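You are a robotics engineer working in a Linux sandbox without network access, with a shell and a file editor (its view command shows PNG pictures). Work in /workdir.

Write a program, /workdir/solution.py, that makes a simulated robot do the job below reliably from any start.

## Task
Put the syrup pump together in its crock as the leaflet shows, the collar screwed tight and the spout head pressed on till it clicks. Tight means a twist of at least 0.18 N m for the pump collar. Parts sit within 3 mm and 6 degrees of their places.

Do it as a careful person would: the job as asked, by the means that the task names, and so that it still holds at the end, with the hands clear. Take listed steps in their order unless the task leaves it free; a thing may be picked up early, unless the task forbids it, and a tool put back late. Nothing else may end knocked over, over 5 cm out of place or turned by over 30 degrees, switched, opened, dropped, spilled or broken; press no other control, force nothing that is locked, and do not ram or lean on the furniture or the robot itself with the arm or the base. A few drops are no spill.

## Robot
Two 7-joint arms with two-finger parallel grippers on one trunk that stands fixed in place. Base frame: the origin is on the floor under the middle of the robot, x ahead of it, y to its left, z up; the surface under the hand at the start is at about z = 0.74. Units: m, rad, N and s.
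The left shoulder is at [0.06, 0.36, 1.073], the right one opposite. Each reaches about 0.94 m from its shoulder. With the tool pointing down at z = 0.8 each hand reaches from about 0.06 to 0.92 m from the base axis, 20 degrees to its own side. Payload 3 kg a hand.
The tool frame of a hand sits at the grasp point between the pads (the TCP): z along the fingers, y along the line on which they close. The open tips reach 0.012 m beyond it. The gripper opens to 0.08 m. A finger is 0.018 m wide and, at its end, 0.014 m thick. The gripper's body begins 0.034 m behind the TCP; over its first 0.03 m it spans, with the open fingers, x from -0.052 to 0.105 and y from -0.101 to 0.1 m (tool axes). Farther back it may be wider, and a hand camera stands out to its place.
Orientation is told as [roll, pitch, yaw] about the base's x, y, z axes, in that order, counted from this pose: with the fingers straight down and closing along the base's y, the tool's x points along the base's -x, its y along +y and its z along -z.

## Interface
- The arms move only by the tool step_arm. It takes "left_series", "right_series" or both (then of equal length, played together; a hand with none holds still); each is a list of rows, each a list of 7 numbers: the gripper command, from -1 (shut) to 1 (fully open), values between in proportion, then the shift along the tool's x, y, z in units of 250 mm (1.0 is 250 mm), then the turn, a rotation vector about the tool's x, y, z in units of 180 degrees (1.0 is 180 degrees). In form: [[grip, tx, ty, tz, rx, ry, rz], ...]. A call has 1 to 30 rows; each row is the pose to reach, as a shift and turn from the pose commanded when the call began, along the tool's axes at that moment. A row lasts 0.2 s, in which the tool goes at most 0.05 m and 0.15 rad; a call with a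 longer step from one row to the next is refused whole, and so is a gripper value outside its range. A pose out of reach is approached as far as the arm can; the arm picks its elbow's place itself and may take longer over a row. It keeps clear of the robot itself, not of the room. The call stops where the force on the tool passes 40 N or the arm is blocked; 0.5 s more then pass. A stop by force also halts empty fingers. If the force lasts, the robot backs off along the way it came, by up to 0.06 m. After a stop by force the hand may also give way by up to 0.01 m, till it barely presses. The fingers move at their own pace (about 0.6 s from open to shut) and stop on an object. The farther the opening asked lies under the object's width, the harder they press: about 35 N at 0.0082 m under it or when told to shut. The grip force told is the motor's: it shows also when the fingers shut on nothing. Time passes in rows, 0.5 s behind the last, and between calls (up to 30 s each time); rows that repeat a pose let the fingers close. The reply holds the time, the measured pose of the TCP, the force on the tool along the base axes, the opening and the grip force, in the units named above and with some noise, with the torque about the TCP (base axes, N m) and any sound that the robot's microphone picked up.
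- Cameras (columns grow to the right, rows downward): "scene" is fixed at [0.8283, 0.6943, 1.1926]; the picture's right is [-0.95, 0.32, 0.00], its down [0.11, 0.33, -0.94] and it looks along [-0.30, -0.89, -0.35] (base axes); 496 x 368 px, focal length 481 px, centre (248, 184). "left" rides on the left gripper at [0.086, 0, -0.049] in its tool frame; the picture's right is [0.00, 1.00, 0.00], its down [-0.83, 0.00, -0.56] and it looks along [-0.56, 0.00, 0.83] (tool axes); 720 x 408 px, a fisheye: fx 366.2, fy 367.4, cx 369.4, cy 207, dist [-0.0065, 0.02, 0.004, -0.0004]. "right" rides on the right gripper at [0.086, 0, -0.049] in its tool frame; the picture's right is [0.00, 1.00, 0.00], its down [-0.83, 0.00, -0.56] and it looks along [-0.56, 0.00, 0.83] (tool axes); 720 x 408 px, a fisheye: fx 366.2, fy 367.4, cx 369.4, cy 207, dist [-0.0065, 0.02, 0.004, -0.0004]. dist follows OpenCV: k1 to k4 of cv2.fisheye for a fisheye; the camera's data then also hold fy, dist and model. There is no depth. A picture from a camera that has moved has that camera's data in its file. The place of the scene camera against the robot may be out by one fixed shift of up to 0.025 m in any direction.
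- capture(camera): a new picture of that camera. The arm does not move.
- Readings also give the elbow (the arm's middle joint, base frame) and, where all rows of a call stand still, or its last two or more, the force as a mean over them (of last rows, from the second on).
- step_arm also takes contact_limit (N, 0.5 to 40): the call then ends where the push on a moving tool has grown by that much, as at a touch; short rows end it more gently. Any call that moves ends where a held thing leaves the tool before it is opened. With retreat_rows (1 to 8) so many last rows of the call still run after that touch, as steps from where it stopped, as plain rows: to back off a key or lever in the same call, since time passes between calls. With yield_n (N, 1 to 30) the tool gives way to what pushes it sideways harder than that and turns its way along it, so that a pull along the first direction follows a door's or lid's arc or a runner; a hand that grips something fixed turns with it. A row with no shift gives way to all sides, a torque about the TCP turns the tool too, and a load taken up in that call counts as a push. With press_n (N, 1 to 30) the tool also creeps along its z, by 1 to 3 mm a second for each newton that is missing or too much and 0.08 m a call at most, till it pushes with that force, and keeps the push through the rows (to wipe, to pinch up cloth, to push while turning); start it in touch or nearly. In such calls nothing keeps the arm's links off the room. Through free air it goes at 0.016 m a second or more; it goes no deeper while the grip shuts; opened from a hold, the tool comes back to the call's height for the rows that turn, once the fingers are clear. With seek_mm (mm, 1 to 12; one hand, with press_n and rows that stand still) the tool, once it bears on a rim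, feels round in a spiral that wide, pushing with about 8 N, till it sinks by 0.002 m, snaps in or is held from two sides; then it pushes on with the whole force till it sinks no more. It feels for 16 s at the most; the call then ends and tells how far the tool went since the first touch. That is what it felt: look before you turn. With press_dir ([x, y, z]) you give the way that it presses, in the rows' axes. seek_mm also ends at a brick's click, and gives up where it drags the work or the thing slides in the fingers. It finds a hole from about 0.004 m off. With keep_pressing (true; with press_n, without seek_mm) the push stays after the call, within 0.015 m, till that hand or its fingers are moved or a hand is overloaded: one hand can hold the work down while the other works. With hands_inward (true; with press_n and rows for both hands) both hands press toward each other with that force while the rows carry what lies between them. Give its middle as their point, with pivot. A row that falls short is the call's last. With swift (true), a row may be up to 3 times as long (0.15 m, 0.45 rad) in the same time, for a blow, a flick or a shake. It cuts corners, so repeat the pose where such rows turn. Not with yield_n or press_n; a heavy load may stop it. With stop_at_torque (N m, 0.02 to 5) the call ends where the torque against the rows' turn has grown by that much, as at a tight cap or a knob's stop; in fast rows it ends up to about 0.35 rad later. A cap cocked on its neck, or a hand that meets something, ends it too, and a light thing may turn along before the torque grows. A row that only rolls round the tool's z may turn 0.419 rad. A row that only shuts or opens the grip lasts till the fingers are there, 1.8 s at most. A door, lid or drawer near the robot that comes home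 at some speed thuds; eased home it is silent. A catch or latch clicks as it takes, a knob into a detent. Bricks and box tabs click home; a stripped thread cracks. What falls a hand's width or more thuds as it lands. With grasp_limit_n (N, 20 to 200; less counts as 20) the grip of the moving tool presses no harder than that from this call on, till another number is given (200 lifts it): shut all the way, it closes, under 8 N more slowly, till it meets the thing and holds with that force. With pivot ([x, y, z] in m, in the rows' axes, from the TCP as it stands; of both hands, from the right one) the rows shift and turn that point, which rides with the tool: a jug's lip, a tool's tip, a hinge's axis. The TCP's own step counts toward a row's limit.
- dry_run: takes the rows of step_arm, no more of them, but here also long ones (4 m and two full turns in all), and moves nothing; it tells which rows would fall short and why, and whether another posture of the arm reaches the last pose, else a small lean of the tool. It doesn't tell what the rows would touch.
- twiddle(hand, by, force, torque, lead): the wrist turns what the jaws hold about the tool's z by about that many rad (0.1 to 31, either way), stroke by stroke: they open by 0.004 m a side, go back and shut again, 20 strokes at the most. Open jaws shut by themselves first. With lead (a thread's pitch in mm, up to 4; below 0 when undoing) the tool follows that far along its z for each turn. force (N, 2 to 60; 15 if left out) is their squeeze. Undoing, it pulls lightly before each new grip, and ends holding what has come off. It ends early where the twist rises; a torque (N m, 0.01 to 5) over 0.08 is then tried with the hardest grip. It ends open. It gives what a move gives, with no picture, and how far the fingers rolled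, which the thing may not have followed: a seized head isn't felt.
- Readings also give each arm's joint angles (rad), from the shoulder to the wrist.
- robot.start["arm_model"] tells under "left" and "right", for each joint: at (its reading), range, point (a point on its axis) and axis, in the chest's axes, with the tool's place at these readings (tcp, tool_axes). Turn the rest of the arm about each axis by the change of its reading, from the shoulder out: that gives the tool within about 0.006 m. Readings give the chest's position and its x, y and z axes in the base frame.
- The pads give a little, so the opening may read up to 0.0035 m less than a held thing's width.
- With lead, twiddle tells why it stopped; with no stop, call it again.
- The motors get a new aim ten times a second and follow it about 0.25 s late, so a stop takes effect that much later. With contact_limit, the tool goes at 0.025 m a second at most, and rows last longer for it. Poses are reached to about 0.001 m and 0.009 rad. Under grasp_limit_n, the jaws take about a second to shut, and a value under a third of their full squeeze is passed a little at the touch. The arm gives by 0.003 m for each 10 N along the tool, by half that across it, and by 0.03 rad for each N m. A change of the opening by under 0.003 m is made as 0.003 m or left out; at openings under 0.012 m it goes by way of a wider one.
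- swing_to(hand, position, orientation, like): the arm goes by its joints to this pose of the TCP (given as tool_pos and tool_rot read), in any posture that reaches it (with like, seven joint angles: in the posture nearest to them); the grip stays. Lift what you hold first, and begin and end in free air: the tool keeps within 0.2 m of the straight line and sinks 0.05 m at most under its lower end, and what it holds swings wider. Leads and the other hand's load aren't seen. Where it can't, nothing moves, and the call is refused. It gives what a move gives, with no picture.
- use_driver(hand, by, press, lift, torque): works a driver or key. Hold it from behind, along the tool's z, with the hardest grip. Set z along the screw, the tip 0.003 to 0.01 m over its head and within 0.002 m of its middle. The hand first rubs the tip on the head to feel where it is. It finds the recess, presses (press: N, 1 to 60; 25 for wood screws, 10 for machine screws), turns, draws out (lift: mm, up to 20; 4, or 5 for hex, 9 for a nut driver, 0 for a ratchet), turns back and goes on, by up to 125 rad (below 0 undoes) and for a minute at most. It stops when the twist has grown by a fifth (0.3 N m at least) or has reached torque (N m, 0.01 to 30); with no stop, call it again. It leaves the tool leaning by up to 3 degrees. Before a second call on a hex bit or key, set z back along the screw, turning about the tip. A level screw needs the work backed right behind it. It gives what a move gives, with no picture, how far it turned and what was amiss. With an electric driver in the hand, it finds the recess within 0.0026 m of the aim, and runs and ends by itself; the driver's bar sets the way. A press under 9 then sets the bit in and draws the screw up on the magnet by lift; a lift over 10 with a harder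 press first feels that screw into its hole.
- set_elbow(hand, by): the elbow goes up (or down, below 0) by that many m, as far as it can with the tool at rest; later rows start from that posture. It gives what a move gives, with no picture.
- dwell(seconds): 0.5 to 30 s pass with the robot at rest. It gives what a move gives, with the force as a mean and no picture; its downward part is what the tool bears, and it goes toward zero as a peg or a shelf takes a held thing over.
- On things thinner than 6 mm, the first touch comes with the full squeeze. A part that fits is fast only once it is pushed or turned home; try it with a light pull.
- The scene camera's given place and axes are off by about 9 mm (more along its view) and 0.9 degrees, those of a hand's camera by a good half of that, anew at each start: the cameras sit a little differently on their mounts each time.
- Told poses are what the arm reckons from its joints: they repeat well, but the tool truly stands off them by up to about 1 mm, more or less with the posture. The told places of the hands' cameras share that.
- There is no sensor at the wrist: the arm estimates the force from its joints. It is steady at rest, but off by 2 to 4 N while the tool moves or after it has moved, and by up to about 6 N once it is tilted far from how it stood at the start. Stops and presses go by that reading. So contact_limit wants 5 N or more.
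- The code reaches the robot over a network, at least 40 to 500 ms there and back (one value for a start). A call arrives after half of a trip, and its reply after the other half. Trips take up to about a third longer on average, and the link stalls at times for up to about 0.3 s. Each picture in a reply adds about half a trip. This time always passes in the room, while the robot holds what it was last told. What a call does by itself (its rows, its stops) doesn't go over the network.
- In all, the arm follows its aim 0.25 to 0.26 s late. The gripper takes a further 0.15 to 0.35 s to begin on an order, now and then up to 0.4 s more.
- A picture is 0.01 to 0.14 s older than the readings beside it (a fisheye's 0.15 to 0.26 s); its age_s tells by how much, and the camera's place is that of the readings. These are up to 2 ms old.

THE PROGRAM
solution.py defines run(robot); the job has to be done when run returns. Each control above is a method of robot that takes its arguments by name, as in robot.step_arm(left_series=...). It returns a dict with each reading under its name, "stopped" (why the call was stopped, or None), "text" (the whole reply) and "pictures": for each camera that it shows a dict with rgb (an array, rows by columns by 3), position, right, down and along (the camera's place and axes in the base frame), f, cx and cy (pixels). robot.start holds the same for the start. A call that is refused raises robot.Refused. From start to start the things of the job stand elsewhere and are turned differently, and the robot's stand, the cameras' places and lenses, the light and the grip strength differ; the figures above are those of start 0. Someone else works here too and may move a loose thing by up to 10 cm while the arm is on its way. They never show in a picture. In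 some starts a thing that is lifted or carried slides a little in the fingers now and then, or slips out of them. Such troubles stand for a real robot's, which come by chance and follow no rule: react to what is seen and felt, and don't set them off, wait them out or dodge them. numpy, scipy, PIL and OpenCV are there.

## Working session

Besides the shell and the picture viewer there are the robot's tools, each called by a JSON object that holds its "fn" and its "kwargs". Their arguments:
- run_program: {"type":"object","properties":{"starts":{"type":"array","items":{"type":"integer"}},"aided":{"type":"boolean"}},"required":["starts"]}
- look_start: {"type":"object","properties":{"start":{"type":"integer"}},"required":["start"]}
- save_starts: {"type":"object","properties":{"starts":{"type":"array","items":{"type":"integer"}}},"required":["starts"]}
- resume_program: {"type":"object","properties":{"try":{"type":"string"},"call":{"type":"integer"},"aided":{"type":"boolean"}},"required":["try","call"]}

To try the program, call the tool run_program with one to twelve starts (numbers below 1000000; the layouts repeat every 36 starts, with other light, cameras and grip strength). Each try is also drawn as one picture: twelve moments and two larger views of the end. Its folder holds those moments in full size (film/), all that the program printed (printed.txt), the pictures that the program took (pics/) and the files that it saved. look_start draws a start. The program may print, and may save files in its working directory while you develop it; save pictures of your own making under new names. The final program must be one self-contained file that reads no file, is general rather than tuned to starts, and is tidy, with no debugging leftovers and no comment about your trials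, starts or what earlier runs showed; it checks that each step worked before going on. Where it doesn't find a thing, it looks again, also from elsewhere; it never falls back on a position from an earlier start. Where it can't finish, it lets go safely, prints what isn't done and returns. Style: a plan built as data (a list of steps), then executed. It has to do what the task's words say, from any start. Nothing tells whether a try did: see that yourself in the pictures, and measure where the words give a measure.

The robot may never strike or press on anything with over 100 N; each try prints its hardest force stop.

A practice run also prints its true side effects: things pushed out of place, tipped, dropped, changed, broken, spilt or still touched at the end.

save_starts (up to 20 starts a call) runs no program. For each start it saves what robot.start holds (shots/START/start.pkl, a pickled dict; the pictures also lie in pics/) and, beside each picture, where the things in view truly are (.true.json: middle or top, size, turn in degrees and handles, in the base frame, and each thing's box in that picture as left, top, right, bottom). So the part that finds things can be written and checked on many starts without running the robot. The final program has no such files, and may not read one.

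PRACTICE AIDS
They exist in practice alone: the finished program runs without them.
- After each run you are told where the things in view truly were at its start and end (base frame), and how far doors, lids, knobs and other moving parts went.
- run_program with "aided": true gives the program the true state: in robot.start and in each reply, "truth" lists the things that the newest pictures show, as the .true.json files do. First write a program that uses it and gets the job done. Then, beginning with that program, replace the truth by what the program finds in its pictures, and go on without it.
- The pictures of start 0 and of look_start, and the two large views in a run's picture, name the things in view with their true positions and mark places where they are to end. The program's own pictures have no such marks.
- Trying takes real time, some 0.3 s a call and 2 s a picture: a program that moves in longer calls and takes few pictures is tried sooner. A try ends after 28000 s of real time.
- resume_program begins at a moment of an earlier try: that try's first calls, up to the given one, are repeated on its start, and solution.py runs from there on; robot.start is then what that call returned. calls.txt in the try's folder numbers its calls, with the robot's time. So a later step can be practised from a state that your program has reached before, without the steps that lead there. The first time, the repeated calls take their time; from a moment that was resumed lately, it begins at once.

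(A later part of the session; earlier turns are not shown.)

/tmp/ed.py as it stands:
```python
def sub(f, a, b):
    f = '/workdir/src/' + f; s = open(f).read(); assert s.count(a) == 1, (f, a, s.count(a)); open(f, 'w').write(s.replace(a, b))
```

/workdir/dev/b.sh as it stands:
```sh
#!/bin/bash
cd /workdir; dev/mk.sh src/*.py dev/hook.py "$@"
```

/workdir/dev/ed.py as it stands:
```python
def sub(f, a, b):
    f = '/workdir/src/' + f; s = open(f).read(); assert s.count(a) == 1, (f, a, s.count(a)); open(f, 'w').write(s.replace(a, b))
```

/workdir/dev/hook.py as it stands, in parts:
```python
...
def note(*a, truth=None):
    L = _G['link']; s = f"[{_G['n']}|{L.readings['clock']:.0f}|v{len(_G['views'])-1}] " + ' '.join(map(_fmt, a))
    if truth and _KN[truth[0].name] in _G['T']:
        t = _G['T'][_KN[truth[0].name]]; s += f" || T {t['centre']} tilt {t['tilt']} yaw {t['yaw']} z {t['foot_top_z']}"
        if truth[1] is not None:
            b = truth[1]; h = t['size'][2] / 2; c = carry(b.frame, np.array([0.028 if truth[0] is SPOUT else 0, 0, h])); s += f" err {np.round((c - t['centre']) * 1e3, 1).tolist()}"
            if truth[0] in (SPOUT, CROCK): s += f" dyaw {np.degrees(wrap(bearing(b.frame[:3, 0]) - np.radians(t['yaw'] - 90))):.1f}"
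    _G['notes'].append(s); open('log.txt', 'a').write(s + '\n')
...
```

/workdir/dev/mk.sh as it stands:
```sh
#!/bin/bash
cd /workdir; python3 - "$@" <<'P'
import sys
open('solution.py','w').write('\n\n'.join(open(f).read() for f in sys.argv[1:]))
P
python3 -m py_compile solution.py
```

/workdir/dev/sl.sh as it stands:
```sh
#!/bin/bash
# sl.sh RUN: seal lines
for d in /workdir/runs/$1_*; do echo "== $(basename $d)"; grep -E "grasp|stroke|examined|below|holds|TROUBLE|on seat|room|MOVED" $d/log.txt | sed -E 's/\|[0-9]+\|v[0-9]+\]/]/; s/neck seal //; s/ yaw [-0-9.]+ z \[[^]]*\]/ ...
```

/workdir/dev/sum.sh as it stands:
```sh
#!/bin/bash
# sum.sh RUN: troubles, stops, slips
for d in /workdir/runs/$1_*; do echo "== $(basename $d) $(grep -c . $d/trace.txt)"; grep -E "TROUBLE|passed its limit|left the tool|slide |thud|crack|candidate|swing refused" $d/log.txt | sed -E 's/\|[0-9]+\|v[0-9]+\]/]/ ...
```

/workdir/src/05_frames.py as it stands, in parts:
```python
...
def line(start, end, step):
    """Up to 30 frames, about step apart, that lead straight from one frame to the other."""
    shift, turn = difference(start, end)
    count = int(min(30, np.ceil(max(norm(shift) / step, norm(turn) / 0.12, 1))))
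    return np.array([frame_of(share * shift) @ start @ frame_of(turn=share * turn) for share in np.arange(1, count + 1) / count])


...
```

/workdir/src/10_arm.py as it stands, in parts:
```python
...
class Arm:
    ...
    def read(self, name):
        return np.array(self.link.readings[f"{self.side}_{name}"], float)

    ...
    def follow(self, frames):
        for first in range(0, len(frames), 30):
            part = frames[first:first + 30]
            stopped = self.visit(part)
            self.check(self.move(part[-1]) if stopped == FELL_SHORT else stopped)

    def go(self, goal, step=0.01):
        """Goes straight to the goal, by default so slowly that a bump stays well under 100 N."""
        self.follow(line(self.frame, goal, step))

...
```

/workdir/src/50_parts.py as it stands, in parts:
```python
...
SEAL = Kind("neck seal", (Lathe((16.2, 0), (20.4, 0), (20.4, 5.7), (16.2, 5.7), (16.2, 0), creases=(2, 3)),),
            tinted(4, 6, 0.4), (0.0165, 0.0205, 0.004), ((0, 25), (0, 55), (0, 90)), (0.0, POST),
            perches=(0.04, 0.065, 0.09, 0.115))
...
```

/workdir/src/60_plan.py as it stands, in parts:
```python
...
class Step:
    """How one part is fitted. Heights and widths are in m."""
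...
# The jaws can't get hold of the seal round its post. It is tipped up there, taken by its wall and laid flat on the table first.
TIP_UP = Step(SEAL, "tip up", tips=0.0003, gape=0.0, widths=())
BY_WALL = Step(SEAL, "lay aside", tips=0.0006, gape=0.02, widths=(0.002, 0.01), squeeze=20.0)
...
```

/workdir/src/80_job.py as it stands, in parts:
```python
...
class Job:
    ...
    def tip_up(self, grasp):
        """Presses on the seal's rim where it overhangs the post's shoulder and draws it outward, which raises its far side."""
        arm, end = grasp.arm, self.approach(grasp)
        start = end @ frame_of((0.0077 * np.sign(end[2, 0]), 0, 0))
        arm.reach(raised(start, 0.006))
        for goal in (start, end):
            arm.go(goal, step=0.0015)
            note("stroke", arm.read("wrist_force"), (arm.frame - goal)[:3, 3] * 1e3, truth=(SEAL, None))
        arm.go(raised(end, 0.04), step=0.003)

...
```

```bash
cd /workdir; ls runs | tail -30 | tr '\n' ' '; echo; for d in runs/07[0-3]*; do [ -f $d/res.txt ] && { echo == $d; cut -c1-110 $d/res.txt | head -12; }; done; dev/sl.sh 076 | grep -A12 start120
```

```text
069_start25 069_start30 070_start12 070_start30 071_start12 071_start30 072_start12 072_start30 073_start12 073_start21 073_start25 073_start30 074_start1 074_start16 074_start2 074_start31 074_start32 074_start4 075_start108 075_start109 075_start110 075_start111 075_start112 075_start113 076_start111 076_start114 076_start115 076_start116 076_start117 076_start120 
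== runs/070_start12
B +1 -1.7 z0t0 z0t0 r2 |
A -1 -0.9 z0t0 z0t0 r7 |
A +1 -2.0 z2t7 z2t7 r7 | W>gp
D +1 -0.2 z-0t0 z-0t0 r6 |
A -1 -0.7 z0t0x-1y-3 z0t0x-1y-3 r3 | W
B +1 -1.8 z-0t0 z-0t0 r3 |
C -1 -3.8 z1t13x1y-5 z1t13x1y-5 r5 | W>gp W>gp
A -1 -1.1 z2t7 z2t7 r7 | W>gp
D +1 0.1 z-0t0 z-0t0 r3 |
B -1 -1.2 z0t0x-1y-3 z0t0x-1y-3 r2 | W W W
B -1 -1.2 z0t0 z0t0 r2 |
A -1 -2.0 z2t8x0y-4 z2t8x0y-4 r6 | W>gp W>gp W>gp W>gp W>gp
== runs/070_start30
C +1 -3.6 z-0t0 z-0t0 r6 |
D -1 0.3 z-0t0 z-0t0 r8 |
D -1 0.0 z-0t0 z-0t0 r6 |
C +1 -3.2 z0t0 z0t0 r3 |
B +1 -1.7 z0t0 z0t0 r4 |
A +1 -1.1 z0t0 z0t0 r6 |
B +1 -1.0 z0t0 z0t0 r4 |
B -1 -1.5 z0t0 z0t0 r3 |
A -1 -2.2 z-0t0 z-0t0 r6 |
B -1 -1.1 z-0t0 z-0t0 r5 |
D +1 0.1 z-0t0 z-0t0 r6 |
D +1 0.1 z0t0 z0t0 r8 |
== runs/071_start12
R20 +1 170 0.2 z-0t0 z-0t0 r3a0 |
R20 +1 89 0.0 z0t0 z-0t0 r2a2 |
R20 -1 76 -0.2 z0t0 z0t0x-2y-3 r0a0 c |
P25 -1 80 0.7 z0t0 z0t0 r1a1 |
P25 -1 90 0.0 z-0t0 z1t12x1y3 r3a2 | W>gp W>gp
P25 -1 79 -0.5 z-0t0 z-0t0 r3a3 |
P25 -1 77 -0.7 z0t0 z0t0 r4a3 |
P45 skip blocked
P25 -1 85 -0.5 z0t0 z0t0 r4a4 |
P25 -1 84 -0.1 z1t13 z1t13 r7a0 | W>gp W>gp W>gp W>gp W>gp W>gp W W>gp W
== runs/071_start30
P25 -1 83 -0.1 z-0t1 z2t8x-0y3 r4a3 c | W>!!!!!!!!!!!!!!!!!!!!!gp
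R20 +1 96 -0.8 z1t12x1y-5 z1t21x1y-8 r3a3 | W>gp W>gp W>gp W>gp
== runs/072_start12
D25 -1 77 -0.2 z-0t0f0 z0t0f-1 z0t0 r0a0 |
D12 +1 -79 -0.1 z-0t1f3 z5t16f5 z-0t0 r2a1 |
D0 +1 195 -0.4 z-0t0f2 z-0t1f4 z-0t0 r5a0 |
D25 -1 79 -0.2 z-0t0f0 z-1t29x-2y10f-1 z-1t29x-2y10 r1a0 | W>gpcc
D25 -1 77 0.2 z1t2f3 z-1t29x-1y10f-1 z-1t29x-1y10 r1a1 | W>gp W>gpc
D12 -1 90 0.5 z-0t1f3 z4t12f4 z-0t0 r3a-2 |
D0 -1 91 -0.4 z-0t0f1 z0t0f4 z0t0 r4a-1 |
D25 -1 84 0.2 z5t18f-0 z1t14f0 z1t14 r1a1 | W>gpccc W>L5gpc
== runs/072_start30
D0 +1 -79 -0.4 z-0t0f6 z-0t1f10 z0t0 r6a0 |
D25 +1 -89 0.3 z6t22x-1y3f1 z-1t29x2y6f2 z-1t29x2y6 r2a-1 | W>gp W>gp
D0 +1 -80 0.9 z0t1f5 z0t1f9 z0t0 r6a1 |
D25 -1 92 0.4 z7t23f3 z-1t29x-1y8f1 z-1t29x-1y8 r1a1 | W>!!!!!!!!!!!gpc
D0 +1 192 0.4 z-0t0f3 z0t0f10 z0t0 r5a-1 |
D0 +1 175 -0.4 z-0t0f5 z1t2f8 z-0t0 r7a0 |
D12 +1 -78 0.2 z4t12f3 z5t16f10 z-0t0 r4a2 |
== runs/073_start12
B2 -1 68 0.6 z9t30x-1y4f0 z1t19x-1y6f0 z1t19x-1y6 r2a1 | W>gpc
A2 +1 200 -0.4 z1t17x0y4f1 z1t17x0y4f1 z1t17x0y4 r2a0 | W>gp
B2 -1 70 -0.1 z1t2f2 z-1t30x-0y9f0 z-1t30x-1y9 r1a0 | W>gp
B2 -1 105 -1.0 z3t10f3 z1t19x1y6f0 z1t19x1y6 r2a1 | W>gp
A2 +1 189 0.7 z7t26x0y4f4 z-1t29x-1y8f2 z-1t29x-1y8 r3a0 | W>gp
A1 -1 91 0.1 z-0t0f0 z1t11f0 z1t11 r1a1 | W>gp
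A3 skip the left arm stopped: it fell short
B2 skip the left arm stopped: it fell short
A1 -1 149 -0.6 z1t5f2 z1t16x2y5f-0 z1t16x2y5 r2a0 | W>STUCK1L4g!!!!gpccc!ccc!ccc!ccc!ccc!ccc!ccc!ccc gave up
== runs/073_start21
B2 +1 244 -0.6 z7t27x1y5f-1 z-0t25x1y6f-1 z-0t25x1y6 r1a-1 | W>gpc
A2 +1 209 -0.6 z7t26x-0y3f3 z-1t29x1y8f-1 z-1t29x1y8 r2a0 | W>gp
A1 skip the left arm stopped: it fell short
A2 skip the left arm stopped: it fell short
A1 skip the left arm stopped: it fell short
A2 skip the left arm stopped: it fell short
A1 skip the left arm stopped: it fell short
A1 skip the left arm stopped: it fell short
B2 skip the left arm stopped: it fell short
A3 skip the left arm stopped: it fell short
A1 skip the left arm stopped: it fell short
A3 skip the left arm stopped: it fell short
== runs/073_start25
A3 +1 150 -0.4 z8t27x1y3f6 z-1t29x1y7f-1 z-1t29x1y7 r2a1 | W>g!gp
A3 +1 257 -0.5 z8t25f6 z-1t29x0y8f1 z-1t29x0y8 r2a-1 | W>gp
A2 +1 153 -0.3 z1t4f2 z-1t29x1y8f-0 z-1t29x1y8 r1a1 | W>gp
A2 +1 142 -0.1 z7t25x-0y3f5 z-1t29x1y9f-2 z-1t29x1y9 r1a1 | W>!g!gp
A3 +1 191 -0.2 z8t28x0y3f10 z6t61x-2y14f8 z-1t29x-1y8 r2a1 | W>gpc
A2 +1 253 -0.3 z8t25f3 z-1t29x0y9f-0 z-1t29x0y9 r1a-1 | W>gpcc
== runs/073_start30
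A3 +1 293 -0.6 z7t25x1y4f4 z-1t29x-0y10f2 z-1t29x-0y9 r2a-1 | W>gpc
A3 -1 83 0.1 z7t25f6 z-0t29x0y7f2 z-0t29x0y7 r1a1 | W>!!!!!!!!!!!!!!!!!!!!!!!!!!!!!!!!!!!!!! gave up
== 076_start120
[114] grasp tip up right 9.373 .2067 25.21 25.21
[132] stroke [-0.8 -0.7 3.5] [-0.4 0.5 1.7] || T [.728 .192 .761] tilt 8
[133] MOVED [.728 .192 .761] [0.71 0.18 .768] 102
[133] stroke [0.2 -1 -0.1] [0.8 -0.4 -1.8] || T [0.71 0.18 .768] tilt 102
[155] examined 0 || T [0.37 -0.5 1.118] tilt 77
[155] TROUBLE the is not to be seen || T [0.37 -0.5 1.118] tilt 77
[227] on seat .002629 [-23.1 13.4 26.7] [-12.8 45.2 -128.4] || T [-.179 -.957 .003] tilt 180 err [792.6 968.4 902.2]
[230] MOVED syrup pump leaflet [.741 -.224 .873] [0.74 -.218 .873] 0
[247] examined .09056 [1.0521 -.1723 0.87] 68.57 || T [-.179 -.957 .003] tilt 180
[298] TROUBLE the is not to be seen || T [-.179 -.957 .003] tilt 180
[365] on seat .01097 [-20.5 20.5 16] [-7.1 56.9 -125.6] || T [-.179 -.957 .003] tilt 180 err [794.9 975.2 891.8]
[386] examined .02892 [.623 .3532 .7364] 70.83 || T [-.179 -.957 .003] tilt 180
```

```bash
cd /workdir; cat > /tmp/v.py <<'E'
def _p(rho, depth, gape, drag=7):
    t = np.tan(np.radians(rho)); h = 5.7 + 8.4 * t - depth
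    return ('pitch', rho, gape, [(12, h + depth + 4), (12, h, 4), (12 + drag, h - drag * t, 5)])
V = dict(G2=_p(25, 2.2, 0.009), G3=_p(25, 3.4, 0.009), G5=_p(25, 4.8, 0.009)); SEED = 5; COUNT = 30; MOST = 420
E
dev/b.sh dev/x19.py /tmp/v.py; echo ok
```

```text
ok
```

{"fn": "run_program", "kwargs": {"starts": [12,30,21,25], "aided": true}}

```text
start 12: the program ran to its end; ended at 780 s after 424 calls; force stops 1, the hardest at 40 N; side effects: none; picture: runs/077_start12/film.png
truly, at the start (base frame, m): neck seal middle [0.728, 0.192, 0.759], turned -137.0 degrees; pump barrel middle [0.873, 0.232, 0.796], turned -58.0 degrees; valve ball middle [0.504, 0.158, 0.748], turned 0.0 degrees; pump spring middle [0.599, 0.229, 0.765], turned 91.0 degrees; pump plunger middle [0.593, 0.095, 0.779], turned 145.0 degrees; portion ring middle [0.539, 0.108, 0.747], turned 120.0 degrees; pump collar middle [0.528, -0.1, 0.752], turned 102.0 degrees; spout head middle [0.578, -0.154, 0.755], turned 135.0 degrees; syrup pump leaflet middle [0.741, -0.224, 0.873], turned -140.0 degrees; syrup crock middle [0.636, 0.0, 0.809], turned -135.0 degrees; valve rest middle [0.752, 0.214, 0.75], turned -137.0 degrees
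truly, at the end (base frame, m): neck seal middle [0.737, 0.218, 0.759], turned -66.0 degrees; pump barrel middle [0.873, 0.232, 0.796], turned -58.0 degrees; valve ball middle [0.504, 0.158, 0.748], turned 0.0 degrees; pump spring middle [0.59, 0.23, 0.765], turned 91.0 degrees; pump plunger middle [0.593, 0.095, 0.779], turned 145.0 degrees; portion ring middle [0.539, 0.108, 0.747], turned 120.0 degrees; pump collar middle [0.528, -0.1, 0.752], turned 102.0 degrees; spout head middle [0.578, -0.154, 0.755], turned 135.0 degrees; valve rest middle [0.763, 0.235, 0.75], turned -144.0 degrees; drying block middle [0.795, 0.131, 0.765], turned -135.0 degrees; syrup crock middle [0.636, 0.0, 0.809], turned -135.0 degrees; hopper seal middle [0.972, 0.395, 0.747], turned -135.0 degrees; card holder middle [0.887, 0.477, 0.751], turned -135.0 degrees; hopper lid middle [1.085, 0.341, 0.754], turned -135.0 degrees; wheel housing middle [1.037, 0.46, 0.77], turned -135.0 degrees; syrup pump leaflet middle [0.741, -0.224, 0.873], turned -140.0 degrees
6  W>gp

start 30: the program ran to its end; ended at 924 s after 479 calls; force stops 0; side effects: none; picture: runs/077_start30/film.png
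truly, at the start (base frame, m): neck seal middle [0.71, 0.212, 0.759], turned -112.0 degrees; pump barrel middle [0.904, 0.172, 0.796], turned 108.0 degrees; valve ball middle [0.575, 0.216, 0.748], turned -39.0 degrees; pump spring middle [0.525, 0.09, 0.765], turned 117.0 degrees; pump plunger middle [0.824, 0.364, 0.779], turned -17.0 degrees; portion ring middle [0.627, 0.165, 0.747], turned 151.0 degrees; pump collar middle [0.524, -0.137, 0.752], turned -167.0 degrees; spout head middle [0.535, -0.015, 0.755], turned -163.0 degrees; syrup crock middle [0.672, 0.035, 0.809], turned -135.0 degrees; valve rest middle [0.722, 0.242, 0.75], turned -112.0 degrees; syrup pump leaflet middle [0.865, -0.174, 0.873], turned -121.0 degrees
truly, at the end (base frame, m): neck seal middle [0.713, 0.21, 0.759], turned 8.0 degrees; pump barrel middle [0.904, 0.172, 0.796], turned 108.0 degrees; valve ball middle [0.563, 0.218, 0.748], turned -49.0 degrees; pump spring middle [0.525, 0.09, 0.765], turned 117.0 degrees; pump plunger middle [0.824, 0.364, 0.779], turned -17.0 degrees; portion ring middle [0.627, 0.165, 0.747], turned 151.0 degrees; pump collar middle [0.524, -0.137, 0.752], turned -167.0 degrees; spout head middle [0.535, -0.015, 0.755], turned -163.0 degrees; valve rest middle [0.724, 0.24, 0.75], turned -112.0 degrees; drying block middle [0.835, 0.149, 0.765], turned -121.0 degrees; syrup crock middle [0.672, 0.035, 0.809], turned -135.0 degrees; hopper seal middle [1.007, 0.43, 0.747], turned -135.0 degrees; syrup pump leaflet middle [0.865, -0.174, 0.873], turned -121.0 degrees; hopper lid middle [1.12, 0.376, 0.754], turned -135.0 degrees
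5  W>gp

start 21: the program ran to its end; ended at 901 s after 475 calls; force stops 4, the hardest at 97 N; side effects: none; picture: runs/077_start21/film.png
truly, at the start (base frame, m): neck seal middle [0.308, 0.182, 0.759], turned -114.0 degrees; pump barrel middle [0.373, 0.385, 0.796], turned 112.0 degrees; valve ball middle [0.302, 0.037, 0.748], turned 74.0 degrees; pump spring middle [0.346, 0.038, 0.765], turned -100.0 degrees; pump plunger middle [0.6, 0.021, 0.779], turned 159.0 degrees; portion ring middle [0.607, -0.064, 0.747], turned 100.0 degrees; pump collar middle [0.544, -0.167, 0.752], turned -106.0 degrees; spout head middle [0.434, -0.166, 0.755], turned -99.0 degrees; drying block middle [0.52, 0.255, 0.765], turned -90.0 degrees; syrup crock middle [0.5, 0.05, 0.809], turned -90.0 degrees; syrup pump leaflet middle [0.793, 0.047, 0.873], turned -90.0 degrees; valve rest middle [0.321, 0.212, 0.75], turned -114.0 degrees; hopper seal middle [0.458, 0.566, 0.747], turned -90.0 degrees; teal muesli card middle [0.362, 0.565, 0.771], turned -90.0 degrees; hopper lid middle [0.576, 0.608, 0.754], turned -90.0 degrees
truly, at the end (base frame, m): neck seal middle [0.304, 0.186, 0.759], turned 69.0 degrees; pump barrel middle [0.325, 0.368, 0.759], turned 132.0 degrees; valve ball middle [0.302, 0.037, 0.748], turned 74.0 degrees; pump spring middle [0.346, 0.038, 0.765], turned -100.0 degrees; pump plunger middle [0.6, 0.021, 0.779], turned 159.0 degrees; portion ring middle [0.607, -0.064, 0.747], turned 100.0 degrees; pump collar middle [0.544, -0.167, 0.752], turned -106.0 degrees; spout head middle [0.434, -0.166, 0.755], turned -99.0 degrees; valve rest middle [0.318, 0.215, 0.75], turned -116.0 degrees; drying block middle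 [0.52, 0.255, 0.765], turned -90.0 degrees; syrup crock middle [0.5, 0.05, 0.809], turned -90.0 degrees; orange granola card middle [0.318, 0.565, 0.771], turned -90.0 degrees; card holder middle [0.34, 0.565, 0.751], turned -90.0 degrees; teal muesli card middle [0.362, 0.565, 0.771], turned -90.0 degrees; hopper seal middle [0.458, 0.566, 0.747], turned -90.0 degrees
7  W>gp

start 25: the program ran to its end; ended at 308 s after 157 calls; force stops 2, the hardest at 43 N; side effects: none; picture: runs/077_start25/film.png
truly, at the start (base frame, m): neck seal middle [0.426, 0.176, 0.759], turned -102.0 degrees; pump barrel middle [0.723, 0.215, 0.796], turned 56.0 degrees; valve ball middle [0.55, -0.06, 0.748], turned 60.0 degrees; pump spring middle [0.473, 0.031, 0.765], turned 114.0 degrees; pump plunger middle [0.584, -0.137, 0.779], turned 25.0 degrees; portion ring middle [0.447, -0.028, 0.747], turned 71.0 degrees; pump collar middle [0.688, -0.08, 0.752], turned 31.0 degrees; spout head middle [0.445, -0.115, 0.755], turned 65.0 degrees; drying block middle [0.62, 0.255, 0.765], turned -90.0 degrees; syrup crock middle [0.6, 0.05, 0.809], turned -90.0 degrees; valve rest middle [0.433, 0.207, 0.75], turned -102.0 degrees; hopper seal middle [0.558, 0.566, 0.747], turned -90.0 degrees; teal muesli card middle [0.462, 0.565, 0.771], turned -90.0 degrees; orange granola card middle [0.418, 0.565, 0.771], turned -90.0 degrees
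truly, at the end (base frame, m): neck seal middle [0.44, 0.189, 0.752], turned 20.0 degrees; pump barrel middle [0.723, 0.215, 0.796], turned 56.0 degrees; valve ball middle [0.55, -0.06, 0.748], turned 60.0 degrees; pump spring middle [0.473, 0.031, 0.765], turned 114.0 degrees; pump plunger middle [0.584, -0.137, 0.779], turned 25.0 degrees; portion ring middle [0.447, -0.028, 0.747], turned 71.0 degrees; pump collar middle [0.688, -0.08, 0.752], turned 31.0 degrees; spout head middle [0.445, -0.115, 0.755], turned 65.0 degrees; valve rest middle [0.415, 0.205, 0.75], turned -121.0 degrees; syrup crock middle [0.6, 0.05, 0.809], turned -90.0 degrees; drying block middle [0.62, 0.255, 0.765], turned -90.0 degrees; orange granola card middle [0.418, 0.565, 0.771], turned -90.0 degrees; card holder middle [0.44, 0.565, 0.751], turned -90.0 degrees; teal muesli card middle [0.462, 0.565, 0.771], turned -90.0 degrees; hopper seal middle [0.558, 0.566, 0.747], turned -90.0 degrees
2  lost d44 t28
```

```bash
cd /workdir; for d in runs/077*; do echo == $d; cut -c1-110 $d/res.txt; cat $d/stops.txt 2>/dev/null | cut -c1-150; done; grep -E "passed its limit" runs/077_start21/log.txt | cut -c1-200
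```

```text
== runs/077_start12
G5 +1 185 0.6 z6t22f7 z8t28x1y4f18 z1t32x0y6 r1a0 | W>gpc
G3 +1 204 0.0 z5t16f5 z-0t30x1y7f1 z-0t30x1y7 r3a0 | W>gp
G2 -1 74 -0.2 z7t25f2 z1t19x-2y6f0 z1t19x-2y6 r2a1 | W>ggp W>STUCK0STUCK0p W>gp
G5 +1 191 -0.9 z7t25x1y4f6 z6t57x6y36f2 z-16t0x-4y54 r19a-8 |gp
G5 -1 78 0.4 z2t5f5 z-1t29x-0y5f0 z-1t27x0y7 r0a0 | W>gp
== runs/077_start21
G2 +1 206 -0.4 z6t19f2 z-1t29x0y7f-1 z-1t29x0y7 r1a-1 | W>STUCK1!!gp
G2 +1 288 0.2 z7t25f4 z-1t29x-0y8f-0 z-1t29x-0y8 r1a-1 | W>gp
G5 +1 280 -0.4 z7t26f9 z-0t32x-1y6f-0 z-0t32x-1y6 r2a-1 F | W W>gp
G2 +1 271 -0.6 0z7t25f1 0z-1t29x-2y8f-2 0z-1t29x-2y8 r2a-1 | W>gp W>gpc
G3 +1 201 0.7 z7t25f8 z-1t29x-0y8f-1 z-1t29x1y7 r1a-1 | W>gp
G3 +1 246 -0.2 z7t25x0y3f6 z-0t32x-0y7f-1 z-0t32x-0y7 r1a-1 | W>gp
G5stopped in row 4 (left hand): the force on the tool passed its limit at 40 N (the readings are from after the stop); the commanded pose is now the m
== runs/077_start25
G5 +1 133 0.2 z7t25f11 z1t35x0y7f-1 z1t35x0y7 r2a1 F | W>gp W>ggp
G5 +1 281 0.4 0z6t19f8 z9t63x8y31f1 z-7t28x11y42 r19a-20 F | lost d44 t28
G5stopped in row 5 (left hand): the force on the tool passed its limit at 43 N (the readings are from after the stop); the commanded pose is now the m
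G5stopped in row 5 (left hand): the force on the tool passed its limit at 40 N (the readings are from after the stop); the commanded pose is now the m
== runs/077_start30
G3 -1 72 -0.1 z-0t0f8 z-1t29x-0y9f2 z-1t29x-0y9 r1a0 | W>!!!!!!!!!!!!!!!!gpcc W>gpc
G5 -1 102 -0.2 z-0t0f10 z9t34x0y7f12 z-1t29x2y7 r3a3 | W>gp
G5 -1 71 0.5 z7t26x1y4f12 z-0t32x-0y8f1 z-1t29x-1y7 r4a1 | W>gp
G2 +1 284 0.4 z3t11f4 z-1t29x-2y8f2 z-1t29x-3y8 r2a-1 | W>gpgrep: runs/077_start21/log.txt: No such file or directory
```

```bash
cd /workdir; python3 - <<'E'
exec(open('dev/ed.py').read())
sub('80_job.py', '''        for goal in (start, end):
            arm.go(goal, step=0.0015)
            note("stroke", arm.read("wrist_force"), (arm.frame - goal)[:3, 3] * 1e3, truth=(SEAL, None))
''', '''        arm.follow(np.vstack([line(arm.frame, start, 0.0015), [start], line(start, end, 0.0015)]))
        note("stroke", arm.read("wrist_force"), (arm.frame - end)[:3, 3] * 1e3, truth=(SEAL, None))
''')
sub('60_plan.py', '''TIP_UP = Step(SEAL, "tip up", tips=0.0003, gape=0.0, widths=())''', '''TIP_UP = Step(SEAL, "tip up", tips=-0.0002, gape=0.009, widths=())  # so wide that the seal can't slip over the fingers''')
E
dev/b.sh; echo ok
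```

```text
ok
```

{"fn": "run_program", "kwargs": {"starts": [120,118,119,121,122,124], "aided": true}}

```text
start 120: the program ran to its end; ended at 1702 s after 904 calls; force stops 0; side effects: none; picture: runs/078_start120/film.png
truly, at the start (base frame, m): neck seal middle [0.728, 0.192, 0.759], turned -137.0 degrees; pump barrel middle [0.873, 0.232, 0.796], turned -58.0 degrees; valve ball middle [0.504, 0.158, 0.748], turned 0.0 degrees; pump spring middle [0.599, 0.229, 0.765], turned 91.0 degrees; pump plunger middle [0.593, 0.095, 0.779], turned 145.0 degrees; portion ring middle [0.539, 0.108, 0.747], turned 120.0 degrees; pump collar middle [0.528, -0.1, 0.752], turned 102.0 degrees; spout head middle [0.578, -0.154, 0.755], turned 135.0 degrees; syrup pump leaflet middle [0.741, -0.224, 0.873], turned -140.0 degrees; syrup crock middle [0.636, 0.0, 0.809], turned -135.0 degrees; valve rest middle [0.752, 0.214, 0.75], turned -137.0 degrees
truly, at the end (base frame, m): pump plunger middle [0.637, 0.001, 0.89], turned 138.0 degrees; portion ring middle [0.636, 0.001, 0.899], turned -40.0 degrees; pump collar middle [0.636, 0.002, 0.879], turned -56.0 degrees; spout head middle [0.617, 0.022, 0.932], turned -135.0 degrees
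Mishap at the spring: the left arm stopped: stopped in row 1 (left hand): the held thing left the tool.
Mishap at the collar: the collar is not where it was.
The pump is put together, the collar is tight and the spout head has clicked.
cpu 96 calls 904 views 144

start 118: the program ran to its end; ended at 1864 s after 900 calls; force stops 0; side effects: none; picture: runs/078_start118/film.png
truly, at the start (base frame, m): neck seal middle [0.602, 0.139, 0.759], turned -106.0 degrees; pump barrel middle [0.816, 0.297, 0.796], turned -104.0 degrees; valve ball middle [0.868, 0.153, 0.748], turned 16.0 degrees; pump spring middle [0.586, -0.171, 0.765], turned 116.0 degrees; pump plunger middle [0.705, -0.09, 0.779], turned -172.0 degrees; portion ring middle [0.369, -0.079, 0.747], turned 4.0 degrees; pump collar middle [0.462, -0.141, 0.752], turned 58.0 degrees; spout head middle [0.491, 0.045, 0.755], turned -79.0 degrees; syrup pump leaflet middle [0.858, -0.215, 0.873], turned -129.0 degrees; syrup crock middle [0.601, -0.035, 0.809], turned -135.0 degrees; valve rest middle [0.61, 0.169, 0.75], turned -106.0 degrees; drying block middle [0.76, 0.095, 0.765], turned -135.0 degrees
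truly, at the end (base frame, m): pump plunger middle [0.601, -0.035, 0.89], turned 135.0 degrees; portion ring middle [0.601, -0.035, 0.899], turned 9.0 degrees; pump collar middle [0.601, -0.035, 0.879], turned 21.0 degrees; spout head middle [0.584, -0.014, 0.932], turned -141.0 degrees
Mishap at the neck seal: the neck seal is not where it was.
Mishap at the ball: room had to be made at the ball.
The pump is put together, the collar is tight and the spout head has clicked.
cpu 114 calls 900 views 141

start 119: the program ran to its end; ended at 1550 s after 793 calls; force stops 0; side effects: none; picture: runs/078_start119/film.png
truly, at the start (base frame, m): neck seal middle [0.552, 0.03, 0.759], turned -119.0 degrees; pump barrel middle [0.744, 0.281, 0.796], turned -80.0 degrees; valve ball middle [0.493, 0.186, 0.748], turned -55.0 degrees; pump spring middle [0.579, 0.251, 0.765], turned 97.0 degrees; pump plunger middle [0.547, -0.06, 0.779], turned -84.0 degrees; portion ring middle [0.452, 0.066, 0.747], turned -145.0 degrees; pump collar middle [0.465, -0.168, 0.752], turned 163.0 degrees; spout head middle [0.531, -0.338, 0.755], turned 81.0 degrees; drying block middle [0.67, 0.105, 0.765], turned -90.0 degrees; valve rest middle [0.568, 0.058, 0.75], turned -119.0 degrees; hopper seal middle [0.608, 0.416, 0.747], turned -90.0 degrees; teal muesli card middle [0.512, 0.415, 0.771], turned -90.0 degrees; syrup crock middle [0.65, -0.1, 0.809], turned -90.0 degrees; orange granola card middle [0.468, 0.415, 0.771], turned -90.0 degrees; card holder middle [0.49, 0.415, 0.751], turned -90.0 degrees; hopper lid middle [0.726, 0.458, 0.754], turned -90.0 degrees
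truly, at the end (base frame, m): pump plunger middle [0.65, -0.095, 0.89], turned -1.0 degrees; portion ring middle [0.65, -0.095, 0.899], turned -8.0 degrees; pump collar middle [0.65, -0.095, 0.879], turned -104.0 degrees; spout head middle [0.623, -0.092, 0.932], turned -96.0 degrees; orange granola card middle [0.468, 0.415, 0.771], turned -90.0 degrees; teal muesli card middle [0.512, 0.415, 0.771], turned -90.0 degrees; wheel knob middle [0.5, 0.528, 0.75], turned -90.0 degrees; card holder middle [0.49, 0.415, 0.751], turned -90.0 degrees; paddle wheel middle [0.499, 0.61, 0.759], turned -90.0 degrees; wheel housing middle [0.608, 0.508, 0.77], turned -90.0 degrees; dispenser chute middle [0.608, 0.6, 0.758], turned -90.0 degrees; hopper seal middle [0.608, 0.416, 0.747], turned -90.0 degrees
Mishap at the portion ring: the portion ring is not where it was.
The pump is put together, the collar is tight and the spout head has clicked.
cpu 71 calls 793 views 122

start 121: the program ran to its end; ended at 1355 s after 684 calls; force stops 0; side effects: none; picture: runs/078_start121/film.png
truly, at the start (base frame, m): neck seal middle [0.68, 0.051, 0.759], turned -134.0 degrees; pump barrel middle [0.899, 0.033, 0.796], turned -90.0 degrees; valve ball middle [0.771, 0.128, 0.748], turned 147.0 degrees; pump spring middle [0.917, 0.119, 0.765], turned -153.0 degrees; pump plunger middle [0.571, 0.162, 0.779], turned 52.0 degrees; portion ring middle [0.615, 0.092, 0.747], turned -42.0 degrees; pump collar middle [0.488, -0.035, 0.752], turned 154.0 degrees; spout head middle [0.468, -0.134, 0.755], turned -137.0 degrees; syrup pump leaflet middle [0.81, -0.316, 0.873], turned -131.0 degrees; syrup crock middle [0.636, -0.071, 0.809], turned -135.0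 degrees; valve rest middle [0.703, 0.074, 0.75], turned -134.0 degrees; drying block middle [0.795, 0.06, 0.765], turned -135.0 degrees; orange granola card middle [0.872, 0.422, 0.771], turned -135.0 degrees; teal muesli card middle [0.903, 0.391, 0.771], turned -135.0 degrees; card holder middle [0.887, 0.407, 0.751], turned -135.0 degrees
truly, at the end (base frame, m): pump plunger middle [0.636, -0.072, 0.89], turned -58.0 degrees; portion ring middle [0.636, -0.072, 0.899], turned 37.0 degrees; pump collar middle [0.637, -0.071, 0.879], turned -109.0 degrees; spout head middle [0.616, -0.053, 0.933], turned -134.0 degrees
The pump is put together, the collar is tight and the spout head has clicked.
cpu 56 calls 684 views 98

start 122: the program ran to its end; ended at 1546 s after 800 calls; force stops 0; side effects: none; picture: runs/078_start122/film.png
truly, at the start (base frame, m): neck seal middle [0.734, 0.066, 0.759], turned -137.0 degrees; pump barrel middle [0.888, 0.194, 0.796], turned -3.0 degrees; valve ball middle [0.622, 0.117, 0.748], turned 58.0 degrees; pump spring middle [0.435, -0.064, 0.765], turned -168.0 degrees; pump plunger middle [0.825, -0.153, 0.779], turned -114.0 degrees; portion ring middle [0.547, -0.219, 0.747], turned 135.0 degrees; pump collar middle [0.416, -0.177, 0.752], turned -37.0 degrees; spout head middle [0.574, 0.027, 0.755], turned 14.0 degrees; syrup crock middle [0.672, -0.106, 0.809], turned -135.0 degrees; syrup pump leaflet middle [0.841, -0.377, 0.873], turned -137.0 degrees; valve rest middle [0.758, 0.087, 0.75], turned -137.0 degrees
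truly, at the end (base frame, m): pump plunger middle [0.671, -0.103, 0.89], turned 63.0 degrees; portion ring middle [0.671, -0.103, 0.899], turned -52.0 degrees; pump collar middle [0.672, -0.103, 0.879], turned 28.0 degrees; spout head middle [0.652, -0.082, 0.933], turned -138.0 degrees
Mishap at the portion ring: the portion ring is not where it was.
The pump is put together, the collar is tight and the spout head has clicked.
cpu 77 calls 800 views 122

start 124: the program ran to its end; ended at 1681 s after 801 calls; force stops 0; side effects: none; picture: runs/078_start124/film.png
truly, at the start (base frame, m): neck seal middle [0.59, 0.07, 0.759], turned -124.0 degrees; pump barrel middle [0.501, 0.001, 0.796], turned 139.0 degrees; valve ball middle [0.748, 0.192, 0.748], turned -64.0 degrees; pump spring middle [0.712, 0.094, 0.765], turned -79.0 degrees; pump plunger middle [0.682, 0.042, 0.779], turned 64.0 degrees; portion ring middle [0.723, -0.121, 0.747], turned -27.0 degrees; pump collar middle [0.505, -0.269, 0.752], turned -128.0 degrees; spout head middle [0.514, -0.118, 0.755], turned -158.0 degrees; syrup crock middle [0.636, -0.071, 0.809], turned -135.0 degrees; valve rest middle [0.608, 0.096, 0.75], turned -124.0 degrees; syrup pump leaflet middle [0.84, -0.283, 0.873], turned -126.0 degrees
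truly, at the end (base frame, m): pump plunger middle [0.636, -0.069, 0.89], turned -59.0 degrees; portion ring middle [0.636, -0.069, 0.899], turned -80.0 degrees; pump collar middle [0.636, -0.069, 0.879], turned 151.0 degrees; spout head middle [0.617, -0.049, 0.932], turned -135.0 degrees
Mishap at the collar: the collar is not where it was.
The pump is put together, the collar is tight and the spout head has clicked.
cpu 78 calls 801 views 122
```

```bash
cd /workdir; for s in 118 119 122; do echo == $s; grep -E "label|on seat (spout|pump|collar|portion)|tight|held spout|stroke" runs/078_start$s/log.txt | cut -c1-220; done; dev/sum.sh 078
```

```text
== 118
[140|244|v27] stroke [-1.6, 0.4, -0.5] [-1.0, -0.1, -0.3] || T [0.608, 0.137, 0.759] tilt 24 yaw -106.0 z [0.748, 0.77]
[687|1360|v115] grasp collar screw tight right 0.6014 1.918e-09 0 0
[734|1447|v122] on seat collar 0.8499 [0.2, 0.1, 9.0] [0.9, -0.3, -0.0] || T [0.601, -0.035, 0.888] tilt 0 yaw 35.0 z [0.876, 0.9] err [0.0, 0.0, 0.4]
[775|1639|v123] tight stopped in row 7 (right hand): the torque grew by the amount asked; the commanded pose is now the measured one [0.3, -0.1, 0.0] || T [0.601, -0.036, 0.879] tilt 0 yaw 25.0 z [0.867, 0.891]
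[777|1644|v123] tight stopped in row 7 (right hand): the torque grew by the amount asked; the commanded pose is now the measured one [0.4, -0.2, -0.2] || T [0.601, -0.035, 0.879] tilt 0 yaw 21.0 z [0.867, 0.891]
[791|1670|v125] on seat collar 0.814 [-0.1, 0.1, -0.4] [-0.0, 0.3, -0.0] || T [0.601, -0.035, 0.879] tilt 0 yaw 21.0 z [0.867, 0.891] err [-0.2, 0.9, 0.0]
[838|1756|v132] on seat portion ring 0.7674 [0.1, 0.1, -0.1] [0.0, -0.7, 0.0] || T [0.601, -0.035, 0.899] tilt 0 yaw 3.0 z [0.891, 0.906] err [-0.0, 1.1, -0.6]
[844|1766|v133] label 130.5 0.9995 || T [0.601, -0.035, 0.809] tilt 0 yaw -140.0 z [0.74, 0.878] err [0.4, 0.2, -0.0] dyaw 0.5
[869|1812|v137] held spout head || T [0.583, -0.01, 0.971] tilt 0 yaw -140.0 z [0.955, 0.986] err [-0.1, -2.2, -0.4] dyaw 0.7
[872|1815|v138] held spout head || T [0.584, -0.012, 0.965] tilt 0 yaw -140.0 z [0.949, 0.98] err [-0.1, -2.0, -0.6] dyaw 0.7
[894|1854|v140] on seat spout head 0.6843 [-0.2, -0.2, 0.2] [-0.2, 1.2, -1.6] || T [0.584, -0.014, 0.932] tilt 0 yaw -141.0 z [0.916, 0.948] err [-0.5, 1.0, 0.1] dyaw -0.1
== 119
[135|220|v27] stroke [-0.4, 1.3, 2.8] [-0.2, -0.5, 0.1] || T [0.545, 0.034, 0.758] tilt 29 yaw -118.0 z [0.746, 0.771]
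[469|856|v72] grasp collar screw tight right 0.649 0.01657 1.479e-06 8.538e-07
[517|947|v79] on seat collar 0.7382 [0.4, 0.1, 9.6] [1.4, -1.3, -0.0] || T [0.65, -0.099, 0.888] tilt 0 yaw -75.0 z [0.876, 0.9] err [-0.5, -0.2, 1.0]
[555|1132|v80] tight stopped in row 9 (right hand): the torque grew by the amount asked; the commanded pose is now the measured one [-0.1, 0.0, -0.0] || T [0.65, -0.099, 0.879] tilt 0 yaw -94.0 z [0.867, 0.891]
[557|1139|v80] tight stopped in row 11 (right hand): the torque grew by the amount asked; the commanded pose is now the measured one [0.1, -0.3, -0.0] || T [0.65, -0.095, 0.879] tilt 0 yaw -104.0 z [0.867, 0.891]
[571|1163|v82] on seat collar 0.7467 [0.0, -0.2, 0.2] [0.1, -0.4, -0.0] || T [0.65, -0.095, 0.879] tilt 0 yaw -104.0 z [0.867, 0.891] err [-0.7, -0.9, 0.6]
[652|1288|v100] on seat portion ring 0 [0.0, 0.2, 1.9] [-0.2, 0.1, -0.0] || T [0.471, 0.009, 0.747] tilt 0 yaw -144.0 z [0.74, 0.755] err [178.3, -104.5, 153.4]
[684|1363|v106] on seat collar 0.7428 [0.1, -0.1, 0.1] [-0.0, -0.5, 0.0] || T [0.65, -0.095, 0.879] tilt 0 yaw -104.0 z [0.867, 0.891] err [-0.6, -0.8, 0.5]
[732|1452|v113] on seat portion ring 0.6878 [0.7638, 0.0198, 0.7157] [-0.7, 0.4, -0.0] || T [0.651, -0.095, 0.899] tilt 0 yaw -15.0 z [0.891, 0.906] err [-0.7, -0.5, 0.2]
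[737|1458|v114] label 175 0.9997 || T [0.65, -0.095, 0.809] tilt 0 yaw -95.0 z [0.74, 0.878] err [-1.1, -1.1, -0.0] dyaw 0.0
[763|1506|v118] held spout head || T [0.62, -0.093, 0.97] tilt 0 yaw -96.0 z [0.955, 0.986] err [0.5, -0.7, 0.4] dyaw 1.1
[766|1508|v119] held spout head || T [0.621, -0.092, 0.965] tilt 0 yaw -96.0 z [0.95, 0.981] err [0.7, -1.3, 0.4] dyaw 0.8
[787|1542|v121] on seat spout head 0.608 [0.0, 0.4, 0.6] [-0.7973, 1.1428, -1.1851] || T [0.623, -0.092, 0.932] tilt 1 yaw -96.0 z [0.915, 0.949] err [-1.2, -0.1, 0.6] dyaw -0.2
== 122
[129|204|v27] stroke [0.4, 0.6, -0.3] [0.3, -0.2, 0.4] || T [0.732, 0.067, 0.76] tilt 17 yaw -135.0 z [0.75, 0.77]
[464|819|v72] grasp collar screw tight left 0.7915 1.605e-09 0 8.538e-07
[512|905|v79] on seat collar 0.7603 [0.1, 0.1, 9.6] [1.9, -0.4, 0.0] || T [0.672, -0.106, 0.888] tilt 0 yaw 45.0 z [0.876, 0.9] err [-0.1, -0.1, 1.0]
[554|1119|v80] tight stopped in row 11 (right hand): the torque grew by the amount asked; the commanded pose is now the measured one [0.1, -0.4, -0.2] || T [0.671, -0.106, 0.879] tilt 0 yaw 35.0 z [0.867, 0.891]
[556|1125|v80] tight stopped in row 8 (right hand): the torque grew by the amount asked; the commanded pose is now the measured one [0.1, -0.4, -0.2] || T [0.672, -0.103, 0.879] tilt 0 yaw 28.0 z [0.867, 0.891]
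[570|1149|v82] on seat collar 0.7651 [-0.0, 0.0, -0.1] [-0.0, 0.2, 0.0] || T [0.672, -0.103, 0.879] tilt 0 yaw 28.0 z [0.867, 0.891] err [-0.4, 0.1, 0.3]
[651|1275|v100] on seat portion ring 0 [-0.2835, -0.2488, 1.0722] [0.0, -0.1, 0.0] || T [0.582, -0.15, 0.747] tilt 0 yaw 132.0 z [0.74, 0.755] err [89.5, 47.0, 152.6]
[681|1344|v106] on seat collar 0.7668 [-0.1, 0.1, -0.2] [0.1, 0.1, 0.0] || T [0.672, -0.103, 0.879] tilt 0 yaw 28.0 z [0.867, 0.891] err [-0.4, 0.4, 0.2]
[742|1448|v113] on seat portion ring 0.7461 [-1.7, -0.6, 1.1] [-1.1, 0.3, -0.0] || T [0.67, -0.103, 0.899] tilt 0 yaw -54.0 z [0.891, 0.906] err [0.2, -0.5, 0.6]
[748|1457|v114] label 132 0.9898 || T [0.672, -0.103, 0.809] tilt 0 yaw -139.0 z [0.74, 0.878] err [-0.4, 0.4, -0.0] dyaw 1.0
[770|1501|v118] held spout head || T [0.652, -0.081, 0.969] tilt 0 yaw -138.0 z [0.954, 0.985] err [0.9, -0.6, 0.2] dyaw -0.1
[773|1503|v119] held spout head || T [0.652, -0.082, 0.965] tilt 0 yaw -138.0 z [0.95, 0.981] err [0.4, -0.6, 0.5] dyaw -0.1
[794|1537|v121] on seat spout head 0.6847 [-1.8, -0.0, 0.7] [-1.9, 1.1, 0.2] || T [0.652, -0.082, 0.933] tilt 2 yaw -138.0 z [0.916, 0.949] err [-0.1, 0.0, -0.3] dyaw 0.2
== 078_start118 618
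[219] TROUBLE the neck seal is not where it was || T [.348 0 .743] tilt 0
[291] candidate neck seal .8942 [.3481 -.0002 .7428] 0 || T [.348 0 .743] tilt 0
[455] slide [-0.9 0 -3] || T [.759 .096 .776] tilt 1
[456] slide [-0.6 -0.2 -3.7] || T [.723 .095 .776] tilt 1
[461] TROUBLE room had to be made at the ball || T [.868 .153 .748] tilt 0
[528] candidate ball .9616 [.8677 .1531 .748] 0 || T [.868 .153 .748] tilt 0
== 078_start119 549
[580] TROUBLE the portion ring is not where it was || T [.471 .009 .747] tilt 0
[652] candidate portion ring .8184 [.4712 .0096 .7474] 0 || T [.471 .009 .747] tilt 0
== 078_start120 616
[371]   stop step_arm None thud [.6374 -.0004 .9033] [1.1 1.2 1] .0324
[400]   r 1 (left hand): the held thing left the tool; the commanded pose is now the measured one None [.599 .2277 .8174] [1.9 0.3 0.5] 0
[400] TROUBLE the left arm stopped: stopped in row 1 (left hand): the held thing left the tool; the commanded pose is now the measured one || T [.632 
[468] candidate spring .8053 [.6316 .2558 .7517] 90 || T [.632 .257 .751] tilt 90
[468] candidate spring .2664 [.7618 .222 .7517] 90 || T [.632 .257 .751] tilt 90
[468] candidate spring .1671 [.7145 .1787 .7517] 90 || T [.632 .257 .751] tilt 90
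[589] TROUBLE the collar is not where it was || T [.462 -.073 .752] tilt 0
[661] candidate collar .884 [.4619 -.0732 .7518] 0 || T [.462 -.073 .752] tilt 0
== 078_start121 488
[373]   stop step_arm None thud [.6347 -.0721 .9028] [-1.1 -2 0.3] .0324
== 078_start122 556
[579] TROUBLE the portion ring is not where it was || T [.582 -0.15 .747] tilt 0
[651] candidate portion ring .804 [.5823 -.1495 .7474] 0 || T [.582 -0.15 .747] tilt 0
== 078_start124 557
[483] TROUBLE the collar is not where it was || T [.455 -.254 .752] tilt 0
[555] candidate collar .9035 [.4544 -.2542 .7518] 0 || T [.455 -.254 .752] tilt 0
```

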